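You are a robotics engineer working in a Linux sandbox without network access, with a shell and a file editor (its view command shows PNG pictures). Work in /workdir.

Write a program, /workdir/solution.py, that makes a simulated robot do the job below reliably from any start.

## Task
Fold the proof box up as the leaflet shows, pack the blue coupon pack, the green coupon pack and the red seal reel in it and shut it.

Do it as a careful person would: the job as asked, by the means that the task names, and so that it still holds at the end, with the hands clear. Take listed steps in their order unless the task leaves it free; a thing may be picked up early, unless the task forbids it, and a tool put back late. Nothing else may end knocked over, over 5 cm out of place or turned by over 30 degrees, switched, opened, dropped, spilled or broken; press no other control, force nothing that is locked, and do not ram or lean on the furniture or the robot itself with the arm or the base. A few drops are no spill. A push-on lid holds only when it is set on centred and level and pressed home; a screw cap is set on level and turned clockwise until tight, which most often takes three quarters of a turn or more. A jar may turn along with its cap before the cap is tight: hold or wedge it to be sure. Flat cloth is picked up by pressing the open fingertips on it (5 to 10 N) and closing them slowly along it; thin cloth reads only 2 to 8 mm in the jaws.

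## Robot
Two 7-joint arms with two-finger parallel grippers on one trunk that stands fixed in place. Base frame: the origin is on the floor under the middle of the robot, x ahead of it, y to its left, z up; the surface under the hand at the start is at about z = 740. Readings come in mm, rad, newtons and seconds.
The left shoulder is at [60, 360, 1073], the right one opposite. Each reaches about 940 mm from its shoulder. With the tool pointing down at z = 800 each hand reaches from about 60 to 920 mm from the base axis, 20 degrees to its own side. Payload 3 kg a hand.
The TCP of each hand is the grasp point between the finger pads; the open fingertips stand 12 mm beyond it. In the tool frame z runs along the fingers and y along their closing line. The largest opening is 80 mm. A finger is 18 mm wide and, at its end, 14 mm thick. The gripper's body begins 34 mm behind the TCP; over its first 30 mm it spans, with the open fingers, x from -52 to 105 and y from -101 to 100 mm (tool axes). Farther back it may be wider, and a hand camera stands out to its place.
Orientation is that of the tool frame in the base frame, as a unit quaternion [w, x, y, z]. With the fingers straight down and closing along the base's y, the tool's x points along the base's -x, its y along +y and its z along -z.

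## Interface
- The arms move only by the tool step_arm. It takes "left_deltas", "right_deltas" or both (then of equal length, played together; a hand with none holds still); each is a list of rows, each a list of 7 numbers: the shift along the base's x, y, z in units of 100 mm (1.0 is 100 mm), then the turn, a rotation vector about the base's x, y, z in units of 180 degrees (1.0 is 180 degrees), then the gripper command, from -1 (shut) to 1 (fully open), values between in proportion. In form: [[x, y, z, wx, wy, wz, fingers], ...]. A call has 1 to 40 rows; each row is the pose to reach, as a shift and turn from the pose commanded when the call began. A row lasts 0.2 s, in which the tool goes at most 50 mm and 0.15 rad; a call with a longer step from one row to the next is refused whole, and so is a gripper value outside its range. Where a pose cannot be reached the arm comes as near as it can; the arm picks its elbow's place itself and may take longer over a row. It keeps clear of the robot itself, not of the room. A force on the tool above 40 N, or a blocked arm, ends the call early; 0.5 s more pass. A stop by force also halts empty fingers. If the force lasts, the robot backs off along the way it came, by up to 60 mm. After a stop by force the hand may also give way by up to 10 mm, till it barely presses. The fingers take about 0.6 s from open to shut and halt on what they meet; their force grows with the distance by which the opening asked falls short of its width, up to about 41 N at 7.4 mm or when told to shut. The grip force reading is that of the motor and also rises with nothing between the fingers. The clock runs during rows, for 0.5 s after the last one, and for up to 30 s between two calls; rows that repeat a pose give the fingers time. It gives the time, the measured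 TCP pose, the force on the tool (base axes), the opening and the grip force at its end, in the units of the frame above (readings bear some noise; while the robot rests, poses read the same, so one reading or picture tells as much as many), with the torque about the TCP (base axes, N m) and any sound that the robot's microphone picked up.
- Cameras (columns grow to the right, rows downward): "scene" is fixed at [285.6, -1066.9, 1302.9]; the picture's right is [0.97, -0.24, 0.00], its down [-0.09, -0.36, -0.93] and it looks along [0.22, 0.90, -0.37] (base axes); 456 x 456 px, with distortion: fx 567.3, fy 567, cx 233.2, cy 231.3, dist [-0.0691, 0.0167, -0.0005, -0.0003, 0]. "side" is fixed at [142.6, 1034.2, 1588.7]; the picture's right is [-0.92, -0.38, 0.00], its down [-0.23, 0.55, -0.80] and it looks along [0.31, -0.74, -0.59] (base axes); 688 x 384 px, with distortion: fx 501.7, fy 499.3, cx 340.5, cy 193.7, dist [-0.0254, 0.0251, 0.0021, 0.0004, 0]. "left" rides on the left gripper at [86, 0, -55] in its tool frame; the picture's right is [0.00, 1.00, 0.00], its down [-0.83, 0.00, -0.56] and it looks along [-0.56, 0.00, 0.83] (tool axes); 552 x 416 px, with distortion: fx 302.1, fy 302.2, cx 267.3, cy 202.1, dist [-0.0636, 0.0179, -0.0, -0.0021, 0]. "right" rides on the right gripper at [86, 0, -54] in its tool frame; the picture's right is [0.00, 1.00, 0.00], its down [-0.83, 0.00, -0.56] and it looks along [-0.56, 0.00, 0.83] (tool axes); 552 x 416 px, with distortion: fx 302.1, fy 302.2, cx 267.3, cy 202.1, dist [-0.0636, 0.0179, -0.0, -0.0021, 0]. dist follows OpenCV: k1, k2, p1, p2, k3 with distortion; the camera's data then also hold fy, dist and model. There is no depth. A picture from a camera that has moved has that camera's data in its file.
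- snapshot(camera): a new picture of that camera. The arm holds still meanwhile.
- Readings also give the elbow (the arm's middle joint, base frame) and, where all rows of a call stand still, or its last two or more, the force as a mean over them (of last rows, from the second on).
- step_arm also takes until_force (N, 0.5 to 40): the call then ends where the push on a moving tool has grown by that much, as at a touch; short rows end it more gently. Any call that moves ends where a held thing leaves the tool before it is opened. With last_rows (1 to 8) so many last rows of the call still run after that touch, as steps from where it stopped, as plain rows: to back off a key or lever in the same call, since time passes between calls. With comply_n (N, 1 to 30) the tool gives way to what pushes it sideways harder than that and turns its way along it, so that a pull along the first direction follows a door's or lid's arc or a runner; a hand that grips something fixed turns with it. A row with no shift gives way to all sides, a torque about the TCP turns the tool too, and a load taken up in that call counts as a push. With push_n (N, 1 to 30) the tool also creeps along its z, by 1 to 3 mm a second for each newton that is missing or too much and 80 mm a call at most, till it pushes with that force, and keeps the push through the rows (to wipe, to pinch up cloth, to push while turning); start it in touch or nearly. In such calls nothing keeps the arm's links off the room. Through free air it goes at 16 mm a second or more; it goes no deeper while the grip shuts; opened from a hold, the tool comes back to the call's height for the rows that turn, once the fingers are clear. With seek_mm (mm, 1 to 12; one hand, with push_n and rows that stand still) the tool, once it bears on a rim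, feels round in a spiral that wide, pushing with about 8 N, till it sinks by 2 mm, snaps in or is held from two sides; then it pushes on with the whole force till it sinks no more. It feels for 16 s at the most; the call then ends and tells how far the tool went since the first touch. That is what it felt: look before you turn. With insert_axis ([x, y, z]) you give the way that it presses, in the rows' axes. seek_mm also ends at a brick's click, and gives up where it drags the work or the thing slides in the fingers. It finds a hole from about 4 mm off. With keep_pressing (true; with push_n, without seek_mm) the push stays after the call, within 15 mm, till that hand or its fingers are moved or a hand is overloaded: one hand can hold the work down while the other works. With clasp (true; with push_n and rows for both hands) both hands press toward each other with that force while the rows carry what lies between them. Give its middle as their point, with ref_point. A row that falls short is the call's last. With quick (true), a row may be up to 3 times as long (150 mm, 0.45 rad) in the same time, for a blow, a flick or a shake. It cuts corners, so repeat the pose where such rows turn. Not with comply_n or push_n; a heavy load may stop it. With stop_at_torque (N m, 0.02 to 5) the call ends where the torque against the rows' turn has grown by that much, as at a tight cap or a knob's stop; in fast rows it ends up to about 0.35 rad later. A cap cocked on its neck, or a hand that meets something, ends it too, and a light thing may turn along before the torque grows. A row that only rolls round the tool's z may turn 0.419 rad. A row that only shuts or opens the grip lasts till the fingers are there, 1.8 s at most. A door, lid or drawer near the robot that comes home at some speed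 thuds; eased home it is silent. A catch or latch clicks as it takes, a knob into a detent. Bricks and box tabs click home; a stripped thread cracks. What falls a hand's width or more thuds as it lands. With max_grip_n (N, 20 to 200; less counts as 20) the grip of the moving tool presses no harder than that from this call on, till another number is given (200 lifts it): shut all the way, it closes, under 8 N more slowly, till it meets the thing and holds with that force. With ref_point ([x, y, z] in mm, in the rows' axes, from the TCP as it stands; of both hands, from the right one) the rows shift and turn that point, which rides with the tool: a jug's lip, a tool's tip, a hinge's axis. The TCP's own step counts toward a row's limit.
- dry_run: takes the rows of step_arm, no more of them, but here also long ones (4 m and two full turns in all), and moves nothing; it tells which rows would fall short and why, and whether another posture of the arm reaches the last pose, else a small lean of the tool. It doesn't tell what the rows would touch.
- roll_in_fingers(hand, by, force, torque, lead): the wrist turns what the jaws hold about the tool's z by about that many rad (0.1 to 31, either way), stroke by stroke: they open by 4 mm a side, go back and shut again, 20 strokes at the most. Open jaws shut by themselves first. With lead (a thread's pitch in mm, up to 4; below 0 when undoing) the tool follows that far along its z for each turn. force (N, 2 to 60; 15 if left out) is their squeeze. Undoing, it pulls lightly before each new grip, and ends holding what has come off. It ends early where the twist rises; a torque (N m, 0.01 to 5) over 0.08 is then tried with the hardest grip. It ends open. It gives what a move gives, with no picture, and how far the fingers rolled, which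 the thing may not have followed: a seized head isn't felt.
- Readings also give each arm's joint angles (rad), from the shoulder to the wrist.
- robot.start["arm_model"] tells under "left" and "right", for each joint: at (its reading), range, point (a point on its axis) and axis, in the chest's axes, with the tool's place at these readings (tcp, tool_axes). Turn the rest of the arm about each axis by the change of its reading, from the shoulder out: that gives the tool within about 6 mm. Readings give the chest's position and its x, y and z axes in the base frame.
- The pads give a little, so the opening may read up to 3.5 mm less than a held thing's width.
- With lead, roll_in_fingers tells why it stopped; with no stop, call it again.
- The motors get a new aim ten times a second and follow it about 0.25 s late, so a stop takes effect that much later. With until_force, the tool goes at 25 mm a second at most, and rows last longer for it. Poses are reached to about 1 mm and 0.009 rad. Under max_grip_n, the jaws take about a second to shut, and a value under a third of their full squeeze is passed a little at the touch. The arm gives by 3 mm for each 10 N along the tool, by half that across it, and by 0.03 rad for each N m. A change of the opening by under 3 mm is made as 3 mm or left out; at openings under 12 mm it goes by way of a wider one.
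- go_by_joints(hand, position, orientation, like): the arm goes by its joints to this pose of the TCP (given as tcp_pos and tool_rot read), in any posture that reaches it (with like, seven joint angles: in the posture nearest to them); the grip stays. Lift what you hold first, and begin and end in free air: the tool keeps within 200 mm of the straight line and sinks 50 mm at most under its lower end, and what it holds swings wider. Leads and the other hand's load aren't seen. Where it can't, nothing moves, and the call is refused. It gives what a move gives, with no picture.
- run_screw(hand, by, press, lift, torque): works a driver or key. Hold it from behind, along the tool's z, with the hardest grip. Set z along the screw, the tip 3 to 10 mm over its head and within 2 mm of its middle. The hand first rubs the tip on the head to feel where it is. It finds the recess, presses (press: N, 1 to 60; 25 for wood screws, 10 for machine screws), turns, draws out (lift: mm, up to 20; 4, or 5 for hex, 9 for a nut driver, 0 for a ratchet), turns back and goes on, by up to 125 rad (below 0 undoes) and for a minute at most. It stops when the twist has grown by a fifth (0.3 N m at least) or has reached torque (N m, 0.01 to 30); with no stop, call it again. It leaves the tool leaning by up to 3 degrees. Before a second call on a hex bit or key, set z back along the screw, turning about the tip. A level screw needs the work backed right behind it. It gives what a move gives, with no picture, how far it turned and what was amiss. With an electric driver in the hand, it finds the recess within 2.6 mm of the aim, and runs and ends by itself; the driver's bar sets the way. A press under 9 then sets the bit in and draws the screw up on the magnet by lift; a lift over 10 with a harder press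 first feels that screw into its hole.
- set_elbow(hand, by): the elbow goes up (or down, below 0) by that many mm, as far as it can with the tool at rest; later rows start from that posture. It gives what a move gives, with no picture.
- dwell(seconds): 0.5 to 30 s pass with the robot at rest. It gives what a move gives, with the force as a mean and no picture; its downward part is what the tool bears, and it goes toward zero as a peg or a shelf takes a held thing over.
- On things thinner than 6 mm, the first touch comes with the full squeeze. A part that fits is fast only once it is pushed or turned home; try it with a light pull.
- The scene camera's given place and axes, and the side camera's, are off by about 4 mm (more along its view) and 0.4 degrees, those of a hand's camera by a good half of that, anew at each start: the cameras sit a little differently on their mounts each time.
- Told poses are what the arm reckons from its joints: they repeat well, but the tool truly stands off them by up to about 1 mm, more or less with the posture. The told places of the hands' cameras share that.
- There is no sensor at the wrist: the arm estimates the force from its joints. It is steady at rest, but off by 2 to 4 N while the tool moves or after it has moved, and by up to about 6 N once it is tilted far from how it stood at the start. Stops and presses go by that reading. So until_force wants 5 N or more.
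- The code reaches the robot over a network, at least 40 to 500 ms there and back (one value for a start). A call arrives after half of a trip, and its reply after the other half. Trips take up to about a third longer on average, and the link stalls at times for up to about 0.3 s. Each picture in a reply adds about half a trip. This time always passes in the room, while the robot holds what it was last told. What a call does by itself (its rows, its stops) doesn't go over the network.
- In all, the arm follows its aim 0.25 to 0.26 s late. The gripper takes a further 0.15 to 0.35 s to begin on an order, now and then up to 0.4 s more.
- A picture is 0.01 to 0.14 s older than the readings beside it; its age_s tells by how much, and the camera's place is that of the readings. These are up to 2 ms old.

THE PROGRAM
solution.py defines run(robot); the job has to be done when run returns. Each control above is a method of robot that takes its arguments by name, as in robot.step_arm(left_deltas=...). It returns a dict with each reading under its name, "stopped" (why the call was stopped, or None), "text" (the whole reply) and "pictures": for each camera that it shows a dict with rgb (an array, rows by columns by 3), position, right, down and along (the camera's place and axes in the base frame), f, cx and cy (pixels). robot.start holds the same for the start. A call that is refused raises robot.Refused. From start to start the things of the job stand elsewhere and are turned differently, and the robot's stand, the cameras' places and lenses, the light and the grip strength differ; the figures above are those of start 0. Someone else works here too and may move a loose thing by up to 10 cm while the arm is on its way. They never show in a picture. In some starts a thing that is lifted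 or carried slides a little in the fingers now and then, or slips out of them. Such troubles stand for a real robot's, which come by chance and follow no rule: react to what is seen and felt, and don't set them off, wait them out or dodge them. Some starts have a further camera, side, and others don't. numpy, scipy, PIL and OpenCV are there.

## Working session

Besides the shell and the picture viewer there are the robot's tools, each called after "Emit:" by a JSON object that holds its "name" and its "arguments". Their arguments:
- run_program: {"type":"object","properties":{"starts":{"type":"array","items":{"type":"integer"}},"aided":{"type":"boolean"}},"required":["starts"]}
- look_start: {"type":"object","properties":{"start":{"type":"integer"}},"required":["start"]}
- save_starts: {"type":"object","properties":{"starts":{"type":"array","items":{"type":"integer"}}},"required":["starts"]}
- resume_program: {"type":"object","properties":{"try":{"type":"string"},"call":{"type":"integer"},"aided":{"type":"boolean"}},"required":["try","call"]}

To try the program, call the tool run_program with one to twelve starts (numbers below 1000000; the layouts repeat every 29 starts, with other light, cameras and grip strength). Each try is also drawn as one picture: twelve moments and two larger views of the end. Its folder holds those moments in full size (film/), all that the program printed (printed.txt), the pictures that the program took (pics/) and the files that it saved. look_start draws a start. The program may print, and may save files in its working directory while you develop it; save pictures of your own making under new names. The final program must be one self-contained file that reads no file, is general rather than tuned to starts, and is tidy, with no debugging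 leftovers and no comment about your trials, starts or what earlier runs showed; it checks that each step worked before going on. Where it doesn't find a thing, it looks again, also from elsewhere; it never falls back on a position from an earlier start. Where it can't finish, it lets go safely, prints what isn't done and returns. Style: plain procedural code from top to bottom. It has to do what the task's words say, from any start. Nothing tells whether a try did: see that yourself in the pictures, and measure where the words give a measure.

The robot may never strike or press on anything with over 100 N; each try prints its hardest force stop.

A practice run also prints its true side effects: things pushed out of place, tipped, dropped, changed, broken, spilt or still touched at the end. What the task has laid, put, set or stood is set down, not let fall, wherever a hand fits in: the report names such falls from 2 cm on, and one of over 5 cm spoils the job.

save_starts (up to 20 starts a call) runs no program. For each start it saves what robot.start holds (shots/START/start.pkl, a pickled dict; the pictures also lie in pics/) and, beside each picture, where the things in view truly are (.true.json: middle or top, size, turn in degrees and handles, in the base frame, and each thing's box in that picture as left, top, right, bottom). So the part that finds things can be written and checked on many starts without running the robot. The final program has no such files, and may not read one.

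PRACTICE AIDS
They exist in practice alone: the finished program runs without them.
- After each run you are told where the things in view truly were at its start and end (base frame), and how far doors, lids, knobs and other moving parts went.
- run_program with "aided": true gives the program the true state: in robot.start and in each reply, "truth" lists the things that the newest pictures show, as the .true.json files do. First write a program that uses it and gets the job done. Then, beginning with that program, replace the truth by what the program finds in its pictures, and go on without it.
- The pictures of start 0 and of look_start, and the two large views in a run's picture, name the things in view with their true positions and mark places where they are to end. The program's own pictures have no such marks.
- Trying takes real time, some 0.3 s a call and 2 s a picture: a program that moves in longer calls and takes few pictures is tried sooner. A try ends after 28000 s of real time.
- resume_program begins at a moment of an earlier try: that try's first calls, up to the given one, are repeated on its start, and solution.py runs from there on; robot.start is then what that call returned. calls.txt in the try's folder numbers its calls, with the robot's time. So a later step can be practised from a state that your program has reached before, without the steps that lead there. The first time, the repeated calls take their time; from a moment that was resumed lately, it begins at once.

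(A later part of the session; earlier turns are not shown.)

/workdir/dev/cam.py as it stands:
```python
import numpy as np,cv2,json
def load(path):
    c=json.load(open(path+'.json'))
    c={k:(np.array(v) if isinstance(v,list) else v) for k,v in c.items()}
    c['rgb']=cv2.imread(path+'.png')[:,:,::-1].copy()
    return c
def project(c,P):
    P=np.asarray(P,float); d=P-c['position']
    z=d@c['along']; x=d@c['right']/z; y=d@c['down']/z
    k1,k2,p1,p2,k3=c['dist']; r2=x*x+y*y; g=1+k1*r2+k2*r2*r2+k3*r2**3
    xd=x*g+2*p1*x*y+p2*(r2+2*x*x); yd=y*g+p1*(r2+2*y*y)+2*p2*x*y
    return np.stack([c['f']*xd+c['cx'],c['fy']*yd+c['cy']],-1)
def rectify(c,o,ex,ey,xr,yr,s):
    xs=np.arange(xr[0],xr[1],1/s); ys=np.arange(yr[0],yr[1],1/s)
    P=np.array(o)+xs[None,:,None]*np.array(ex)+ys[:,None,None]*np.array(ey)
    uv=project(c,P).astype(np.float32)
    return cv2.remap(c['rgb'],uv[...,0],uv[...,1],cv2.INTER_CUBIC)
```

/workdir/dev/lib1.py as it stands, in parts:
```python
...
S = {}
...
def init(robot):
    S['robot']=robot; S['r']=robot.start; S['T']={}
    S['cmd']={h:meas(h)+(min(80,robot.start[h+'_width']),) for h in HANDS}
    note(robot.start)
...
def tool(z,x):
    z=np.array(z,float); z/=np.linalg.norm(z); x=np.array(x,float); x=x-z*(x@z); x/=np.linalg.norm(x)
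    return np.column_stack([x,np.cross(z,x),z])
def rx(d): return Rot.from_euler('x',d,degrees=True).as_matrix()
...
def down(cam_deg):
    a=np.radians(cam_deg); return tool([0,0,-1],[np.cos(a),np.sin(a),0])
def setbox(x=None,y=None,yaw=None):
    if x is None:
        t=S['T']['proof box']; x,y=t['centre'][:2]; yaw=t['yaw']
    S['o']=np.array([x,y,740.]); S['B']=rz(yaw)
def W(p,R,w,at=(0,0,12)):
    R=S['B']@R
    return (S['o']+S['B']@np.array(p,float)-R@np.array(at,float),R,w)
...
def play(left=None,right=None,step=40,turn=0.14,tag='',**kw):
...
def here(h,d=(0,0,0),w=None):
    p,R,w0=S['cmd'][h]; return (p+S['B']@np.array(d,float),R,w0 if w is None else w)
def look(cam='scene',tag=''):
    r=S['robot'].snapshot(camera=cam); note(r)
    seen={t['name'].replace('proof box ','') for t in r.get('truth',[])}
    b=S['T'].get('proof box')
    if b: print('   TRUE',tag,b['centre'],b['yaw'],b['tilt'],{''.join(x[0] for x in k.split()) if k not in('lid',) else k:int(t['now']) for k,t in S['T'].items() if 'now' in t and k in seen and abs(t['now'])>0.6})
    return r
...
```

View /workdir/dev/b.png

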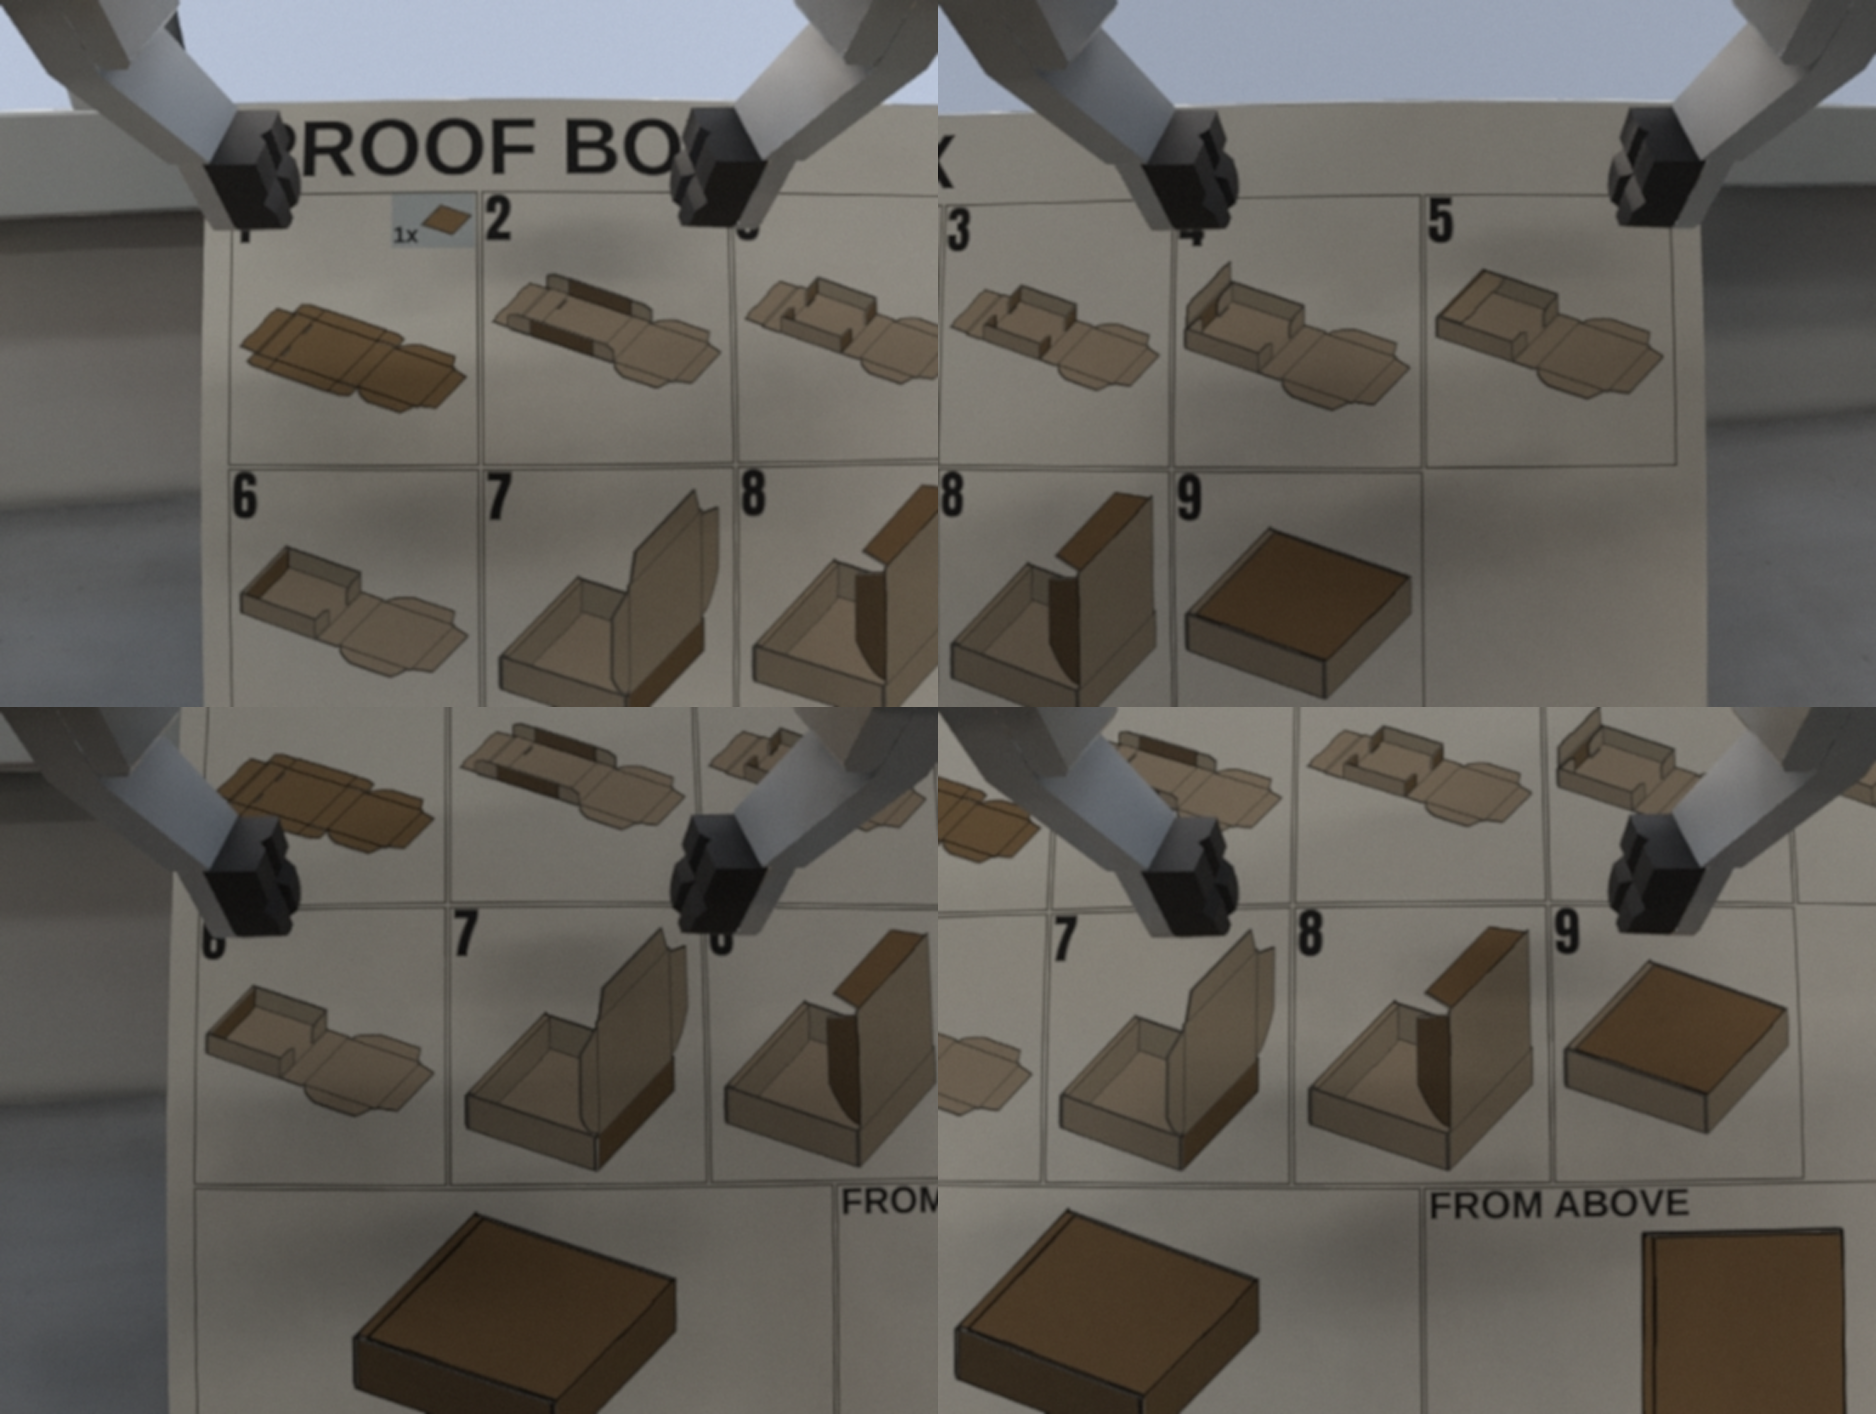

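View /workdir/dev/c.png

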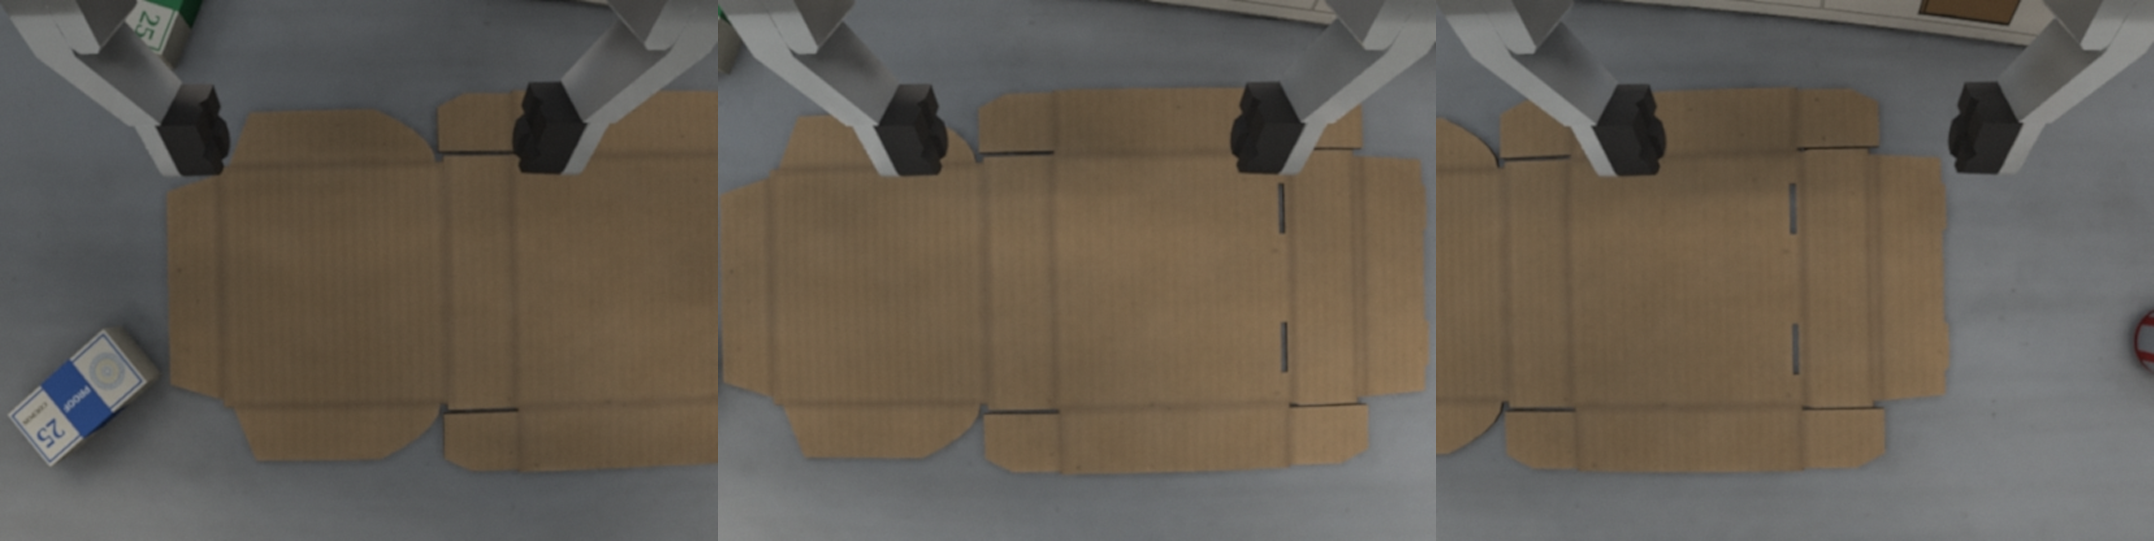

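```bash
cd /workdir; cat > dev/lay.py <<'E'
import json,glob,numpy as np,pickle
def truth(s):
    T={}
    for f in glob.glob(f'shots/{s}/pics/*.true.json'):
        for t in json.load(open(f))['things']: T[t['name']]=t
    return T
if __name__=='__main__':
  for s in range(29):
    T=truth(s)
    b=T['proof box']; a=np.radians(b['yaw']); c=np.array(b['centre'][:2])
    R=np.array([[np.cos(a),-np.sin(a)],[np.sin(a),np.cos(a)]])
    f=lambda p:(R.T@(np.array(p[:2])-c)).round().astype(int).tolist()
    o=[s,c.astype(int).tolist(),int(b['yaw'])]
    for n in ('leaflet','blue coupon pack','green coupon pack','red seal reel'):
        o.append(n[0]+str(f(T[n]['centre'])+([int((T[n]['yaw']-b['yaw']+(90 if n=='leaflet' else 0)+90)%180-90)] if n[0]!='r' else [])) if n in T else '-')
    print(*o,[n for n in T if not n.startswith(('proof','leaflet','blue c','green c','red s'))])
E
python3 dev/lay.py; python3 - <<'E'
import pickle,numpy as np
d=pickle.load(open('/workdir/shots/22/start.pkl','rb'))
print(d.keys()); 
for h in ('left','right'):
    print(h,d['arm_model'][h])
print({k:v for k,v in d['arm_model'].items() if k not in('left','right')})
E
```

```text
0 [574, 46] -25 - b[-239, 256, 82] g[-7, 377, -20] r[89, -290] []
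1 [389, 32] 3 l[368, 4, -12] b[-44, 440, 43] g[259, 284, 6] r[164, -367] []
2 [470, -186] -17 - b[-150, 429, -86] g[-158, 578, -20] r[192, -225] []
3 [687, -70] 11 - b[1, 556, -84] g[184, 413, 57] r[-144, -229] []
4 [588, -153] 26 - b[128, 364, -48] g[407, 263, -69] r[-207, -347] []
5 [540, -49] -14 - b[-152, 345, -40] g[-21, 422, 79] r[127, -279] []
6 [540, 8] 28 - b[128, 353, 45] g[324, 149, 87] r[-48, -356] []
7 [498, -153] 30 l[335, -144, -24] b[199, 422, -63] g[393, 257, 87] r[-102, -264] []
8 [451, -193] -6 - b[149, 386, -5] g[4, 515, 54] r[-104, -238] []
9 [449, -12] -20 - b[191, 442, 32] g[-67, 368, 12] r[161, -204] []
10 [547, 122] -171 - b[48, -289, 67] g[-97, -259, -29] r[83, 426] []
11 [628, -116] 0 - b[-134, 430, -9] g[-4, 538, -74] r[-102, -243] []
12 [548, -133] 24 - b[177, 426, -14] g[398, 252, 16] r[-145, -358] []
13 [529, 58] -32 l[349, 67, 29] b[-205, 280, 72] g[-42, 429, 72] r[166, -220] []
14 [497, -33] -29 - b[-223, 368, -31] g[-85, 461, 58] r[98, -244] []
15 [541, -58] 2 - b[-19, 388, -39] g[203, 349, 70] r[-80, -260] []
16 [607, -224] -13 l[239, 188, 8] b[-30, 488, 67] g[-229, 444, 75] r[-152, -228] []
17 [546, -36] 39 - b[212, 369, 81] g[435, 291, 9] r[-112, -224] []
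18 [629, -157] -7 - b[-17, 488, -89] g[87, 463, 59] r[158, -187] []
19 [505, -220] -15 l[273, 261, 12] b[-175, 421, 56] g[-24, 467, -74] r[202, -248] []
20 [483, -173] 23 - b[229, 373, 32] g[90, 397, 53] r[-189, -169] []
21 [426, -175] -9 - b[-93, 424, 85] g[111, 483, -46] r[163, -220] []
22 [510, -61] 1 l[284, -118, -8] b[-73, 397, -51] g[218, 337, -21] r[-54, -358] []
23 [379, -131] -10 l[252, 314, 17] b[-122, 453, 58] g[-155, 590, 76] r[146, -190] []
24 [457, -14] 3 - b[6, 477, 35] g[152, 463, 72] r[-1, -280] []
25 [434, -100] -10 l[316, 170, 17] b[-159, 508, 0] g[84, 472, 11] r[174, -279] []
26 [654, -23] 2 - b[7, 413, 61] g[115, 387, -59] r[-68, -321] []
27 [614, -26] 50 - b[347, 132, -6] g[315, 388, -58] r[-262, -199] []
28 [550, -106] 20 l[232, -169, -7] b[36, 394, 10] g[76, 494, -29] r[-159, -234] []
dict_keys(['stopped', 'text', 'time', 'left_tcp_pos', 'left_tool_rot', 'left_force', 'left_ft_torque', 'left_width', 'left_grip_force', 'left_joint angles', 'left_elbow', 'right_tcp_pos', 'right_tool_rot', 'right_force', 'right_ft_torque', 'right_width', 'right_grip_force', 'right_joint angles', 'right_elbow', 'chest position', 'chest axes', 'pictures', 'arm_model'])
left {'at': [0.17279, -0.29758, 0.12933, 2.42287, 0.04451, 1.01491, 0.27297], 'range': [[-2.86234, 2.86234], [-1.72788, 1.72788], [-2.86234, 2.86234], [0.10472, 3.03687], [-2.86234, 2.86234], [-0.57596, 3.12414], [-3.64774, 2.07694]], 'point': [[60.0, 360.0, 0.0], [60.0, 360.0, 0.0], [-31.3, 375.9, 302.1], [44.0, 352.0, 326.1], [398.9, 248.8, 193.3], [398.9, 248.8, 193.3], [483.6, 225.1, 86.2]], 'axis': [[0.0, 0.0, -1.0], [0.1719, 0.9851, 0.0], [0.2888, -0.0504, -0.9561], [0.2919, 0.9557, 0.0378], [-0.8177, 0.2289, 0.5282], [0.2695, 0.963, 0.0], [0.0005, -0.0002, 1.0]], 'slides': [False, False, False, False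, False, False, False], 'tcp': [483.6, 225.2, -13.8], 'tool_axes': [[-1.0, 0.0, 0.0005], [0.0, 1.0, 0.0002], [-0.0005, 0.0002, -1.0]]}
right {'at': [0.09006, 0.10699, 0.07749, 2.13855, -0.01065, 0.89605, 0.17418], 'range': [[-2.86234, 2.86234], [-1.72788, 1.72788], [-2.86234, 2.86234], [0.10472, 3.03687], [-2.86234, 2.86234], [-0.57596, 3.12414], [-3.64774, 2.07694]], 'point': [[60.0, -360.0, 0.0], [60.0, -360.0, 0.0], [93.6, -357.0, 314.2], [174.5, -343.2, 305.4], [520.8, -283.4, 130.0], [520.8, -283.4, 130.0], [607.5, -268.1, 23.0]], 'axis': [[0.0, 0.0, 1.0], [-0.0899, 0.996, 0.0], [0.1064, 0.0096, 0.9943], [-0.1663, 0.986, 0.0083], [0.7693, 0.135, -0.6245], [-0.1729, 0.9849, 0.0], [0.0002, 0.0, -1.0]], 'slides': [False, False, False, False, False, False, False], 'tcp': [607.5, -268.1, -77.0], 'tool_axes': [[-1.0, 0.0004, -0.0002], [0.0004, 1.0, 0.0], [0.0002, 0.0, -1.0]]}
{}
```

```bash
cd /workdir; cat > dev/e1.py <<'E'
def run(robot):
    init(robot); setbox(0,0,0); S['v']=0
    # left camera looks horizontally along -y at the right hand
    Rc=rx(-90+0)@tool([-0.56,0,-0.83],[-0.83,0,0.56]) 
    Rl=rx(-56)@down(-90)@np.eye(3)
    play(left=W([500,200,200],down(150),80),right=W([500,-150,200],down(180),80))
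    Rl=rx(-56)@down(90)
    play(left=W([500,100,170],down(90),80)); play(left=W([500,100,200],Rl,80))
    for c,w in ((180,80),(225,80),(270,80),(270,0),(360,0)):
        play(right=W([500,-130,150],down(c),w)); play(right=[here('right')]*3); look('left')
    play(right=W([500,-130,150],down(270),0));play(right=W([500,-130,150],down(180),0));play(right=W([500,-130,150],down(95),80)); look('left')
E
cat dev/lib1.py dev/e1.py > solution.py
```

```text
(no output)
```

Emit:
{"name": "run_program", "arguments": {"starts": [22]}}

```text
start 22: the program ran to its end; ended at 31 s after 22 calls; force stops 0; side effects: none; picture: runs/018_start22/film.png
truly, at the start (base frame, mm): proof box middle [510.0, -61.0, 741.0], turned 1.0 degrees; blue coupon pack middle [430.0, 335.0, 750.0], turned 130.0 degrees; proof box inside top [510.0, -59.0, 743.0], turned 1.0 degrees; green coupon pack middle [722.0, 280.0, 750.0], turned 160.0 degrees; red seal reel middle [462.0, -420.0, 751.0], turned 150.0 degrees; leaflet middle [796.0, -174.0, 873.0], turned -97.0 degrees; proof box right front ear middle [627.0, -172.0, 741.0], turned to -0.0 degrees (shut 90.0, open 0.0); proof box inner wall middle [512.0, -226.0, 741.0], turned to 0.0 degrees (shut 90.0, open 0.0); proof box wall top middle [512.0, -199.0, 741.0], turned to -0.0 degrees (shut 90.0, open 0.0); proof box front wall middle [511.0, -172.0, 741.0], turned to -0.0 degrees (shut 90.0, open 0.0); proof box lid flap middle [506.0, 256.0, 741.0], turned to 0.0 degrees (shut 90.0, open 0.0); proof box lid middle [507.0, 155.0, 741.0], turned to 0.0 degrees (shut 90.0, open 0.0); proof box right side middle [626.0, -60.0, 741.0], turned to 0.0 degrees (shut 90.0, open 0.0); proof box left lid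 wing middle [402.0, 157.0, 741.0], turned to 0.0 degrees (shut 90.0, open 0.0); proof box left front ear middle [396.0, -175.0, 741.0], turned to -0.0 degrees (shut 90.0, open 0.0); proof box right lid wing middle [613.0, 160.0, 741.0], turned to 0.0 degrees (shut 90.0, open 0.0)
truly, at the end (base frame, mm): proof box middle [510.0, -61.0, 741.0], turned 1.0 degrees; blue coupon pack middle [430.0, 335.0, 750.0], turned 130.0 degrees; proof box inside top [510.0, -59.0, 743.0], turned 1.0 degrees; green coupon pack middle [722.0, 280.0, 750.0], turned 160.0 degrees; red seal reel middle [462.0, -420.0, 751.0], turned 150.0 degrees; proof box front wall middle [511.0, -172.0, 741.0], turned to -0.0 degrees (shut 90.0, open 0.0); proof box wall top middle [512.0, -199.0, 741.0], turned to -0.0 degrees (shut 90.0, open 0.0); proof box inner wall middle [512.0, -226.0, 741.0], turned to 0.0 degrees (shut 90.0, open 0.0); proof box left front ear middle [396.0, -175.0, 741.0], turned to -0.0 degrees (shut 90.0, open 0.0); proof box left side middle [394.0, -62.0, 741.0], turned to 0.0 degrees (shut 90.0, open 0.0); proof box right front ear middle [627.0, -172.0, 741.0], turned to -0.0 degrees (shut 90.0, open 0.0); proof box lid middle [507.0, 155.0, 741.0], turned to 0.0 degrees (shut 90.0, open 0.0); proof box back wall middle [509.0, 50.0, 741.0], turned to -0.0 degrees (shut 90.0, open 0.0); proof box right side middle [626.0, -60.0, 741.0], turned to 0.0 degrees (shut 90.0, open 0.0); proof box left lid wing middle [402.0, 157.0, 741.0], turned to 0.0 degrees (shut 90.0, open 0.0); proof box right lid wing middle [613.0, 160.0, 741.0], turned to 0.0 degrees (shut 90.0, open 0.0)
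truly, parts that move: proof box right front ear turns from 90 (shut) to 0 (open) degrees: -0 at the start, -0 to -0 on the way, -0 at the end; proof box inner wall turns from 90 (shut) to 0 (open) degrees: 0 at the start, 0 to 0 on the way, 0 at the end; proof box wall top turns from 90 (shut) to 0 (open) degrees: -0 at the start, -0 to -0 on the way, -0 at the end; proof box front wall turns from 90 (shut) to 0 (open) degrees: -0 at the start, -0 to -0 on the way, -0 at the end; proof box lid flap turns from 90 (shut) to 0 (open) degrees: 0 at the start, 0 to 0 on the way, 0 at the end; proof box lid turns from 90 (shut) to 0 (open) degrees: 0 at the start, 0 to 0 on the way, 0 at the end; proof box right side turns from 90 (shut) to 0 (open) degrees: 0 at the start, 0 to 0 on the way, 0 at the end; proof box left lid wing turns from 90 (shut) to 0 (open) degrees: 0 at the start, 0 to 0 on the way, 0 at the end
```

```bash
cd /workdir; cat runs/018_start22/printed.txt | cut -c1-200; python3 - <<'E'
import sys; sys.path.insert(0,'dev')
from cam import *
import glob
fs=sorted(f[:-4] for f in glob.glob('runs/018_start22/pics/*left.png'))[1:]
ims=[]
for f in fs:
    c=load(f)
    im=rectify(c,[500,-130,890],[1,0,0],[0,0,-1],(-150,150),(-290,30),1.6)[:,:,::-1].copy()
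    im=np.clip(im*1.3,0,255).astype(np.uint8)
    for x in range(-150,151,25): cv2.line(im,(int((x+150)*1.6),0),(int((x+150)*1.6),600),(0,255,255) if x%100==0 else (0,120,120),1)
    for z in range(0,291,25): cv2.line(im,(0,int((290-z)*1.6)),(600,int((290-z)*1.6)),(0,255,255) if z%100==0 else (0,120,120),1)
    ims.append(im)
print(c['position'],c['along'])
cv2.imwrite('dev/a.png',np.vstack([np.hstack(ims[:3]),np.hstack(ims[3:6])]))
E
```

```text
[500.4 203.8 907.4] [-1.3e-03 -1.0e+00 -7.0e-04]
```

View /workdir/dev/a.png

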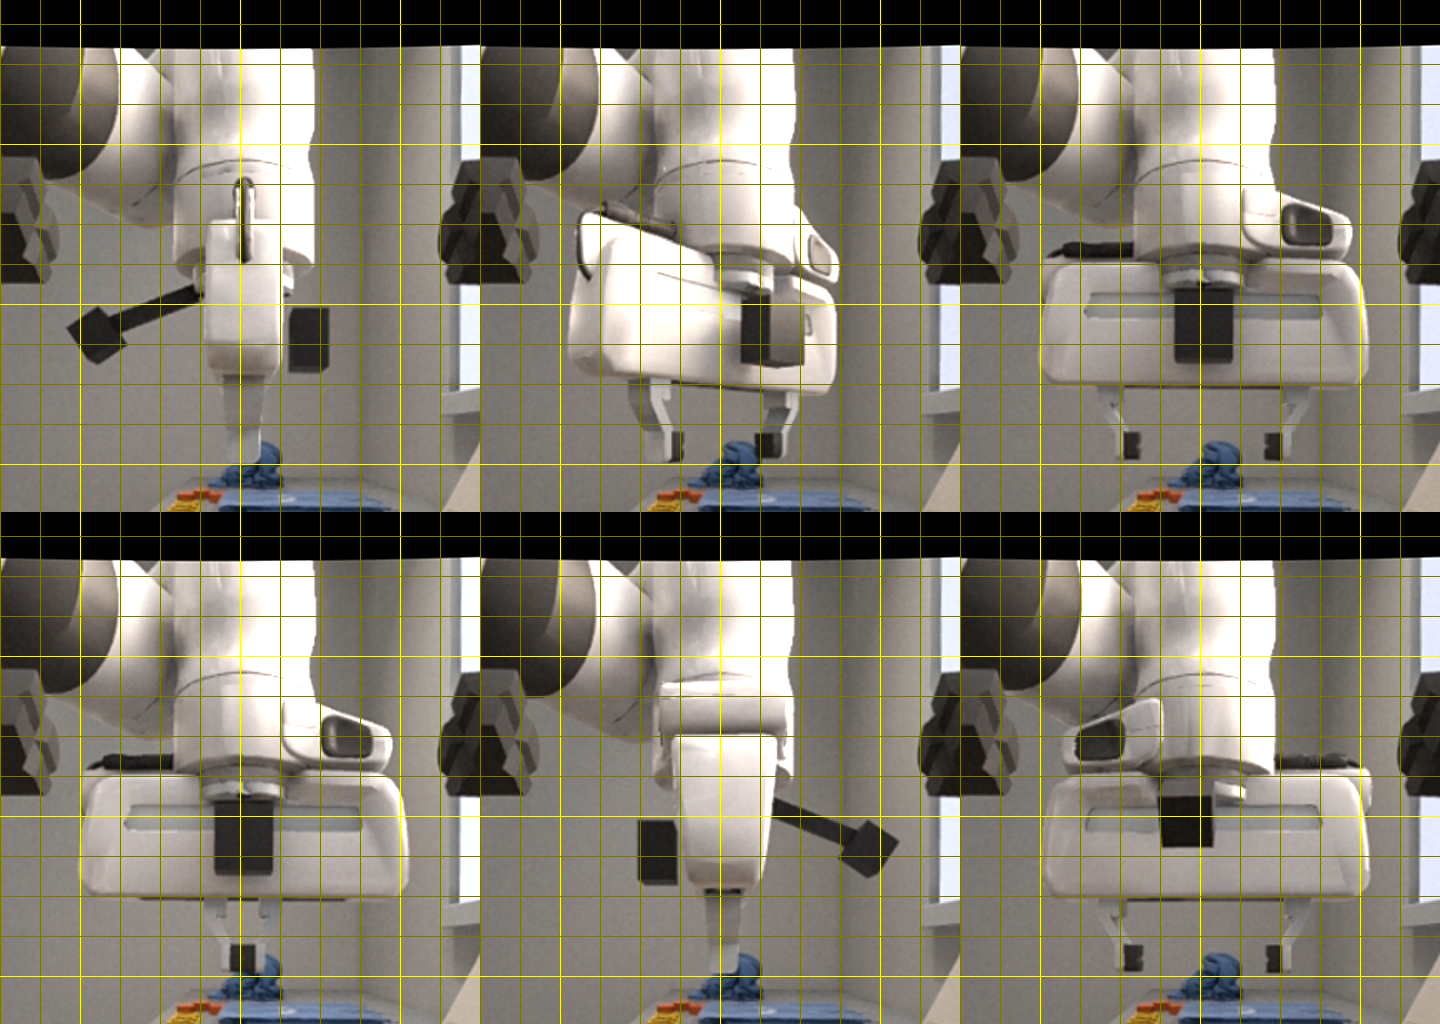

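```bash
cd /workdir
cat > dev/lib2.py <<'E'
import numpy as np, cv2
from scipy.spatial.transform import Rotation as Rot
S = {}
np.set_printoptions(suppress=True,precision=1)
HANDS=('left','right')
def quat2R(q): return Rot.from_quat([q[1],q[2],q[3],q[0]]).as_matrix()
def meas(h): return np.array(S['r'][h+'_tcp_pos'],float),quat2R(S['r'][h+'_tool_rot'])
def init(robot):
    S['robot']=robot; S['r']={}; S['T']={}; S['v']=0
    note(robot.start)
    if 'left_tcp_pos' not in S['r']: note(robot.dwell(seconds=0.5))
    S['cmd']={h:meas(h)+(min(80,S['r'][h+'_width']),) for h in HANDS}
def note(r):
    S['r']={**S['r'],**r}
    for t in r.get('truth',[]) or []: S['T'][t['name'].replace('proof box ','')]=t
def vec(d): return np.array([np.cos(np.radians(d)),np.sin(np.radians(d)),0.])
def rz(d): return Rot.from_euler('z',d,degrees=True).as_matrix()
UP=np.array([0,0,1.])
def hand(head,toward=0,lean=0):
    x=vec(head)
    return Rot.from_rotvec(vec(toward+90)*np.radians(lean)).as_matrix()@np.column_stack([x,np.cross(-UP,x),-UP])
def setbox(x,y,yaw):
    S['o']=np.array([x,y,740.]); S['B']=rz(yaw)
PIV={'right front ear':(115.5,-83),'left front ear':(-115.5,-83),'right side':(91.5,0),'left side':(-91.5,0),'front wall':(0,-86.5),'back wall':(0,86.5)}
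def truebox(r):
    T={t['name'].replace('proof box ',''):t for t in r['truth']}
    P=[(0,0)] if 'proof box' in T else []; Q=[T['proof box']['centre'][:2]] if P else []
    for n in ('right side','left side','front wall','back wall'):
        if n in T: P.append(PIV[n]); Q.append(T[n]['pivot'][:2])
    if 'lid' in T and abs(T.get('back wall',{'now':9})['now'])<3: P.append((0,134.5)); Q.append(T['lid']['pivot'][:2])
    if 'lid flap' in T and abs(T['lid flap']['pivot'][2]-741.5)<3: P.append((0,297.7)); Q.append(T['lid flap']['pivot'][:2])
    if len(P)<3: return None
    P=np.array(P,float)@[1,1j]; Q=np.array(Q,float)@[1,1j]
    e=np.sum((Q-Q.mean())*np.conj(P-P.mean())); e/=abs(e); o=Q.mean()-e*P.mean()
    return o.real,o.imag,np.degrees(np.angle(e))
def W(p,R,w,at=(0,0,12)):
    R=S['B']@R
    return (S['o']+S['B']@np.array(p,float)-R@np.array(at,float),R,w)
def inbox(h,at=(0,0,12)):
    p,R=meas(h); return S['B'].T@(p+R@np.array(at,float)-S['o'])
def play(left=None,right=None,step=40,turn=0.14,tag='',**kw):
    ways={h:(w if isinstance(w,list) else [w]) for h,w in (('left',left),('right',right)) if w is not None}
    n=max(len(w) for w in ways.values())
    for h in ways: ways[h]=[S['cmd'][h]]+ways[h]+[ways[h][-1]]*(n-len(ways[h]))
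    seq={h:[] for h in ways}
    for i in range(n):
        k=1
        for w in ways.values():
            k=max(k,np.linalg.norm(w[i+1][0]-w[i][0])/step,Rot.from_matrix(w[i+1][1]@w[i][1].T).magnitude()/turn)
        k=int(np.ceil(k-1e-6))
        for h,w in ways.items():
            rv=Rot.from_matrix(w[i+1][1]@w[i][1].T).as_rotvec()
            for j in range(1,k+1):
                t=j/k
                seq[h].append((w[i][0]*(1-t)+w[i+1][0]*t,Rot.from_rotvec(rv*t).as_matrix()@w[i][1],w[i][2]*(1-t)+w[i+1][2]*t))
    m=len(next(iter(seq.values())))
    for a in range(0,m,40):
        args={}
        for h in seq:
            p0,R0,_=S['cmd'][h]
            args[h+'_deltas']=[[float(v) for v in list((p-p0)/100)+list(Rot.from_matrix(R@R0.T).as_rotvec()/np.pi)+[np.clip(w/40-1,-1,1)]] for p,R,w in seq[h][a:a+40]]
        r=S['robot'].step_arm(**args,**kw); note(r)
        short='out of reach' in r['text']
        for h in seq:
            S['cmd'][h]=seq[h][a:a+40][-1]
            if r['stopped'] or 'push_n' in kw or 'comply_n' in kw or short: S['cmd'][h]=meas(h)+(S['cmd'][h][2],)
        if r['stopped'] or short: break
    extra=[l for l in r['text'].split('\n') if not l.startswith(('time','left_','right_','chest','stopped','left joints','right joints','stops so far','truth'))]
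    bad=short or (r['stopped'] and 'as much' not in r['stopped'])
    for h in (seq if (tag or S['v'] or bad or any('click' in l or 'thud' in l for l in extra)) else []):
        e=meas(h)[0]-seq[h][-1][0]
        print(f"[{r['time']:.0f}] {tag} {h[0]} tip",np.round(inbox(h),1),'err',np.round(S['B'].T@e,1),'rot %.1f'%np.degrees(Rot.from_matrix(meas(h)[1]@seq[h][-1][1].T).magnitude()),'F',np.round(S['B'].T@np.array(r[h+'_force']),1),'w',r[h+'_width'],('TOUCH' if 'as much as was asked' in r['stopped'] else r['stopped'][:90]) if r['stopped'] else '',*[l[:150] for l in extra])
    if bad and S.get('strict',1): look('scene'); raise SystemExit
    return r
def go(h,wp,**kw): return play(**{h:wp},**kw)
def here(h,d=(0,0,0),w=None):
    p,R,w0=S['cmd'][h]; return (p+S['B']@np.array(d,float),R,w0 if w is None else w)
def look(cam='scene',tag='',update=False):
    r=S['robot'].snapshot(camera=cam); note(r)
    if 'truth' in r:
        seen={t['name'].replace('proof box ','') for t in r['truth']}
        b=truebox(r)
        print('   TRUE',tag,np.round(b,1) if b else None,'tilt',S['T'].get('proof box',{}).get('tilt'),' '.join((''.join(x[0] for x in k.split()) if k not in('lid',) else k)+'=%d'%round(t['now']) for k,t in sorted(S['T'].items()) if 'now' in t and k in seen and abs(t['now'])>0.6))
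        if update and b: setbox(*b)
    return r
def touch(h,wp,step=1.5,f=6,tag=''): return go(h,wp,until_force=f,step=step,tag=tag)
def press(h,n=30): go(h,[here(h)]*3,push_n=n,keep_pressing=True,insert_axis=[0,0,-1])
def rise(h,z=110):
    go(h,here(h,[0,0,8]),step=4); go(h,here(h,[0,0,max(0,z-inbox(h)[2])]))
def hold(h,x,y,head,toward,lean,w=80,z=110):
    R=hand(head,toward,lean); at=(-9 if abs((head-toward)%360-180)<45 else 9,0,12)
    go(h,[W([x,y,z],R,w,at),W([x,y,14],R,w,at)]); go(h,W([x,y,7],R,w,at),step=4); touch(h,W([x,y,-3],R,w,at)); press(h)
def crack(h,holder,H,out,Lp,head,pre=7,top=45,z0=110):
    n=vec(out); H=np.array([*H,0.]); at=(-9 if vec(head)@n>0 else 9,0,12); R=hand(head,out,-1)
    def P(r,z): return W(H+n*r+UP*z,R,0,at)
    go(h,[P(Lp+7,z0),P(Lp+7,12)]); go(h,P(Lp+7,4),step=4)
    touch(h,P(Lp+7,-5)); z=inbox(h,at)[2]+0.8
    go(h,P(Lp+7,z)); press(holder)
    touch(h,P(Lp-10,z),f=7,step=2); e=(inbox(h,at)-H)@n
    def arc(a,r=Lp-pre): return P(e-Lp+r*np.cos(np.radians(a)),z+r*np.sin(np.radians(a)))
    go(h,[arc(0,Lp-pre*k) for k in (.3,.57,.85,1)]+[arc(1)],tag='pre z%.1f e%.1f'%(z,e-Lp))
    go(h,[arc(a) for a in (3,6,10,15,22,30,38,45,52,60) if a<=top])
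    go(h,here(h,n*25+UP*5),step=10)
def push(h,H,out,Lp,head,a0,a1,r,lean=15,wait=3,z0=110,back=55):
    n=vec(out); H=np.array([*H,1.5]); at=(-9 if vec(head)@n>0 else 9,0,12); R=hand(head,out,lean)
    def P(u,z): return W(H+n*u+UP*z,R,0,at)
    def Q(a):
        c,s=np.cos(np.radians(a)),np.sin(np.radians(a))
        if a<=90-lean: 
            z=max(6,Lp*s-1.5*c-10); return P(Lp*c+1.5*s-(Lp*s-1.5*c-z)*np.tan(np.radians(lean)),z)
        return P(r*c+1.5*s,r*s-1.5*c)
    go(h,[P(Lp+15,z0),P(Lp+15,20)]); go(h,P(Lp+10,6),step=8)
    go(h,[Q(a) for a in list(np.arange(a0,a1-12,9))+[a1-10,a1-5,a1-2,a1]],tag='push')
    if wait: note(S['robot'].dwell(seconds=wait))
    if S.get('peek'): look(h,'held')
    go(h,[Q(a) for a in np.arange(a1,back,-14)]+[Q(back)]); go(h,here(h,n*10+UP*30))
def ear(h,sx,sy,head,top=155,z=32,wait=3,z0=110):
    R=hand(head)
    def P(cu,cv,w,zz=z): return W([sx*(91.5-(cu-7-w/2)),sy*(83+cv),zz],R,w)
    def A(a,r,w=80):
        c,s=np.cos(np.radians(a)),np.sin(np.radians(a))
        return r*s-1.5*c+(7 if a>90 else -7),r*c+1.5*s+9
    go(h,[P(-40,36,80,z0),P(-40,36,80,z+20)]); go(h,P(-40,36,80),step=15)
    way=[P(-25,36,80)]+[P(*A(a,30+14*max(a,0)/90),80) for a in range(-10,91,15)]+[P(*A(a,30+(a-90)/8),80) for a in (95,105,115)]
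    cu,cv=A(115,33); way+=[P(cu,cv,w) for w in (70,58,cu-7+10)]
    for a,g in ((125,7),(135,4),(145,2),(top,1.5)):
        cu,cv=A(a,min(38,30+(a-90)/8)); way.append(P(cu,cv,cu-7+g))
    go(h,way+[way[-1]]*2,tag='ear')
    if wait: note(S['robot'].dwell(seconds=wait))
    if S.get('peek'): look(h,'held')
    go(h,[P(cu+(72-cu)*t,cv,cu-5.5+(80-cu+5.5)*t) for t in (.2,.4,.6,.8,1,1)])
    go(h,here(h,UP*45))
E
cat > dev/e2.py <<'E'
def run(robot):
    init(robot); setbox(510,-61,0.75); S['peek']=1
    L,F='left','right'
    play(left=W([0,150,150],hand(220),80),right=W([-150,0,130],hand(180),0))
    hold(L,0,35,270,90,40)
    crack(F,L,(-91.5,5),180,48,180); look(F)
    go(F,[here(F,UP*80),W([-120,-130,120],hand(180),0),W([150,-130,120],hand(180),0)])
    crack(F,L,(91.5,5),0,48,180); look(F)
    go(F,here(F,UP*80)); rise(L)
    hold(L,0,215,270,90,40)
    push(F,(91.5,30),0,48,180,5,138,36,wait=5); look(F); rise(F)
    push(F,(-91.5,30),180,48,180,5,138,36,wait=5); look(F); rise(F); look('scene')
E
cat dev/lib2.py dev/e2.py > solution.py
```

```text
(no output)
```

Emit:
{"name": "run_program", "arguments": {"starts": [22], "aided": true}}

```text
start 22: the program ran to its end; ended at 19 s after 13 calls; force stops 1, the hardest at 40 N; side effects: proof box is still touched; picture: runs/019_start22/film.png
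truly, at the start (base frame, mm): proof box middle [510.0, -61.0, 741.0], turned 1.0 degrees; blue coupon pack middle [430.0, 335.0, 750.0], turned 130.0 degrees; proof box inside top [510.0, -59.0, 743.0], turned 1.0 degrees; green coupon pack middle [722.0, 280.0, 750.0], turned 160.0 degrees; red seal reel middle [462.0, -420.0, 751.0], turned 150.0 degrees; leaflet middle [796.0, -174.0, 873.0], turned -97.0 degrees; proof box right front ear middle [627.0, -172.0, 741.0], turned to -0.0 degrees (shut 90.0, open 0.0); proof box inner wall middle [512.0, -226.0, 741.0], turned to 0.0 degrees (shut 90.0, open 0.0); proof box wall top middle [512.0, -199.0, 741.0], turned to -0.0 degrees (shut 90.0, open 0.0); proof box front wall middle [511.0, -172.0, 741.0], turned to -0.0 degrees (shut 90.0, open 0.0); proof box lid flap middle [506.0, 256.0, 741.0], turned to 0.0 degrees (shut 90.0, open 0.0); proof box lid middle [507.0, 155.0, 741.0], turned to 0.0 degrees (shut 90.0, open 0.0); proof box right side middle [626.0, -60.0, 741.0], turned to 0.0 degrees (shut 90.0, open 0.0); proof box left lid wing middle [402.0, 157.0, 741.0], turned to 0.0 degrees (shut 90.0, open 0.0); proof box left front ear middle [396.0, -175.0, 741.0], turned to -0.0 degrees (shut 90.0, open 0.0); proof box right lid wing middle [613.0, 160.0, 741.0], turned to 0.0 degrees (shut 90.0, open 0.0)
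truly, at the end (base frame, mm): proof box middle [512.0, -61.0, 741.0], turned 1.0 degrees; blue coupon pack middle [430.0, 335.0, 750.0], turned 130.0 degrees; proof box inside top [512.0, -59.0, 743.0], turned 1.0 degrees; green coupon pack middle [722.0, 280.0, 750.0], turned 160.0 degrees; red seal reel middle [462.0, -420.0, 751.0], turned 150.0 degrees; proof box left side middle [396.0, -62.0, 742.0], turned to 0.2 degrees (shut 90.0, open 0.0); proof box back wall middle [510.0, 50.0, 741.0], turned to 0.0 degrees (shut 90.0, open 0.0); proof box left back ear middle [395.0, 48.0, 742.0], turned to 0.1 degrees (shut 90.0, open 0.0); proof box right side middle [628.0, -59.0, 742.0], turned to 0.1 degrees (shut 90.0, open 0.0); proof box left front ear middle [398.0, -175.0, 742.0], turned to 0.0 degrees (shut 90.0, open 0.0); proof box right back ear middle [626.0, 52.0, 742.0], turned to 0.1 degrees (shut 90.0, open 0.0); proof box front wall middle [514.0, -171.0, 742.0], turned to 0.0 degrees (shut 90.0, open 0.0); proof box wall top middle [514.0, -199.0, 742.0], turned to 0.0 degrees (shut 90.0, open 0.0); proof box lid middle [508.0, 156.0, 741.0], turned to -0.0 degrees (shut 90.0, open 0.0); proof box right front ear middle [629.0, -171.0, 742.0], turned to -0.0 degrees (shut 90.0, open 0.0); proof box inner wall middle [515.0, -226.0, 742.0], turned to 0.0 degrees (shut 90.0, open 0.0)
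truly, parts that move: proof box right front ear turns from 90 (shut) to 0 (open) degrees: -0 at the start, -0 to -0 on the way, -0 at the end; proof box inner wall turns from 90 (shut) to 0 (open) degrees: 0 at the start, 0 to 0 on the way, 0 at the end; proof box wall top turns from 90 (shut) to 0 (open) degrees: -0 at the start, -0 to -0 on the way, 0 at the end; proof box front wall turns from 90 (shut) to 0 (open) degrees: -0 at the start, -0 to -0 on the way, 0 at the end; proof box lid flap turns from 90 (shut) to 0 (open) degrees: 0 at the start, 0 to 0 on the way, 0 at the end; proof box lid turns from 90 (shut) to 0 (open) degrees: 0 at the start, -0.1 to 0 on the way, -0 at the end; proof box right side turns from 90 (shut) to 0 (open) degrees: 0 at the start, 0 to 0.1 on the way, 0.1 at the end; proof box left lid wing turns from 90 (shut) to 0 (open) degrees: 0 at the start, 0 to 0 on the way, 0 at the end
[19] pre z1.4 e-0.4 r tip [-146.4    5.2    1.1] err [-5.1  0.2 -1.1] rot 0.7 F [-0.4  0.3  0. ] w 0.0 stopped in row 4 (left hand): the force on the tool passed its limit at 40 N (the readings
   TRUE  [511.7 -60.6   0.9] tilt 0
```

```bash
cd /workdir; sed -i 's/def press(h,n=30)/def press(h,n=22)/' dev/lib2.py; cat dev/lib2.py dev/e2.py > solution.py; cat runs/019_start22/printed.txt
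```

```text
[19] pre z1.4 e-0.4 r tip [-146.4    5.2    1.1] err [-5.1  0.2 -1.1] rot 0.7 F [-0.4  0.3  0. ] w 0.0 stopped in row 4 (left hand): the force on the tool passed its limit at 40 N (the readings
   TRUE  [511.7 -60.6   0.9] tilt 0 
```

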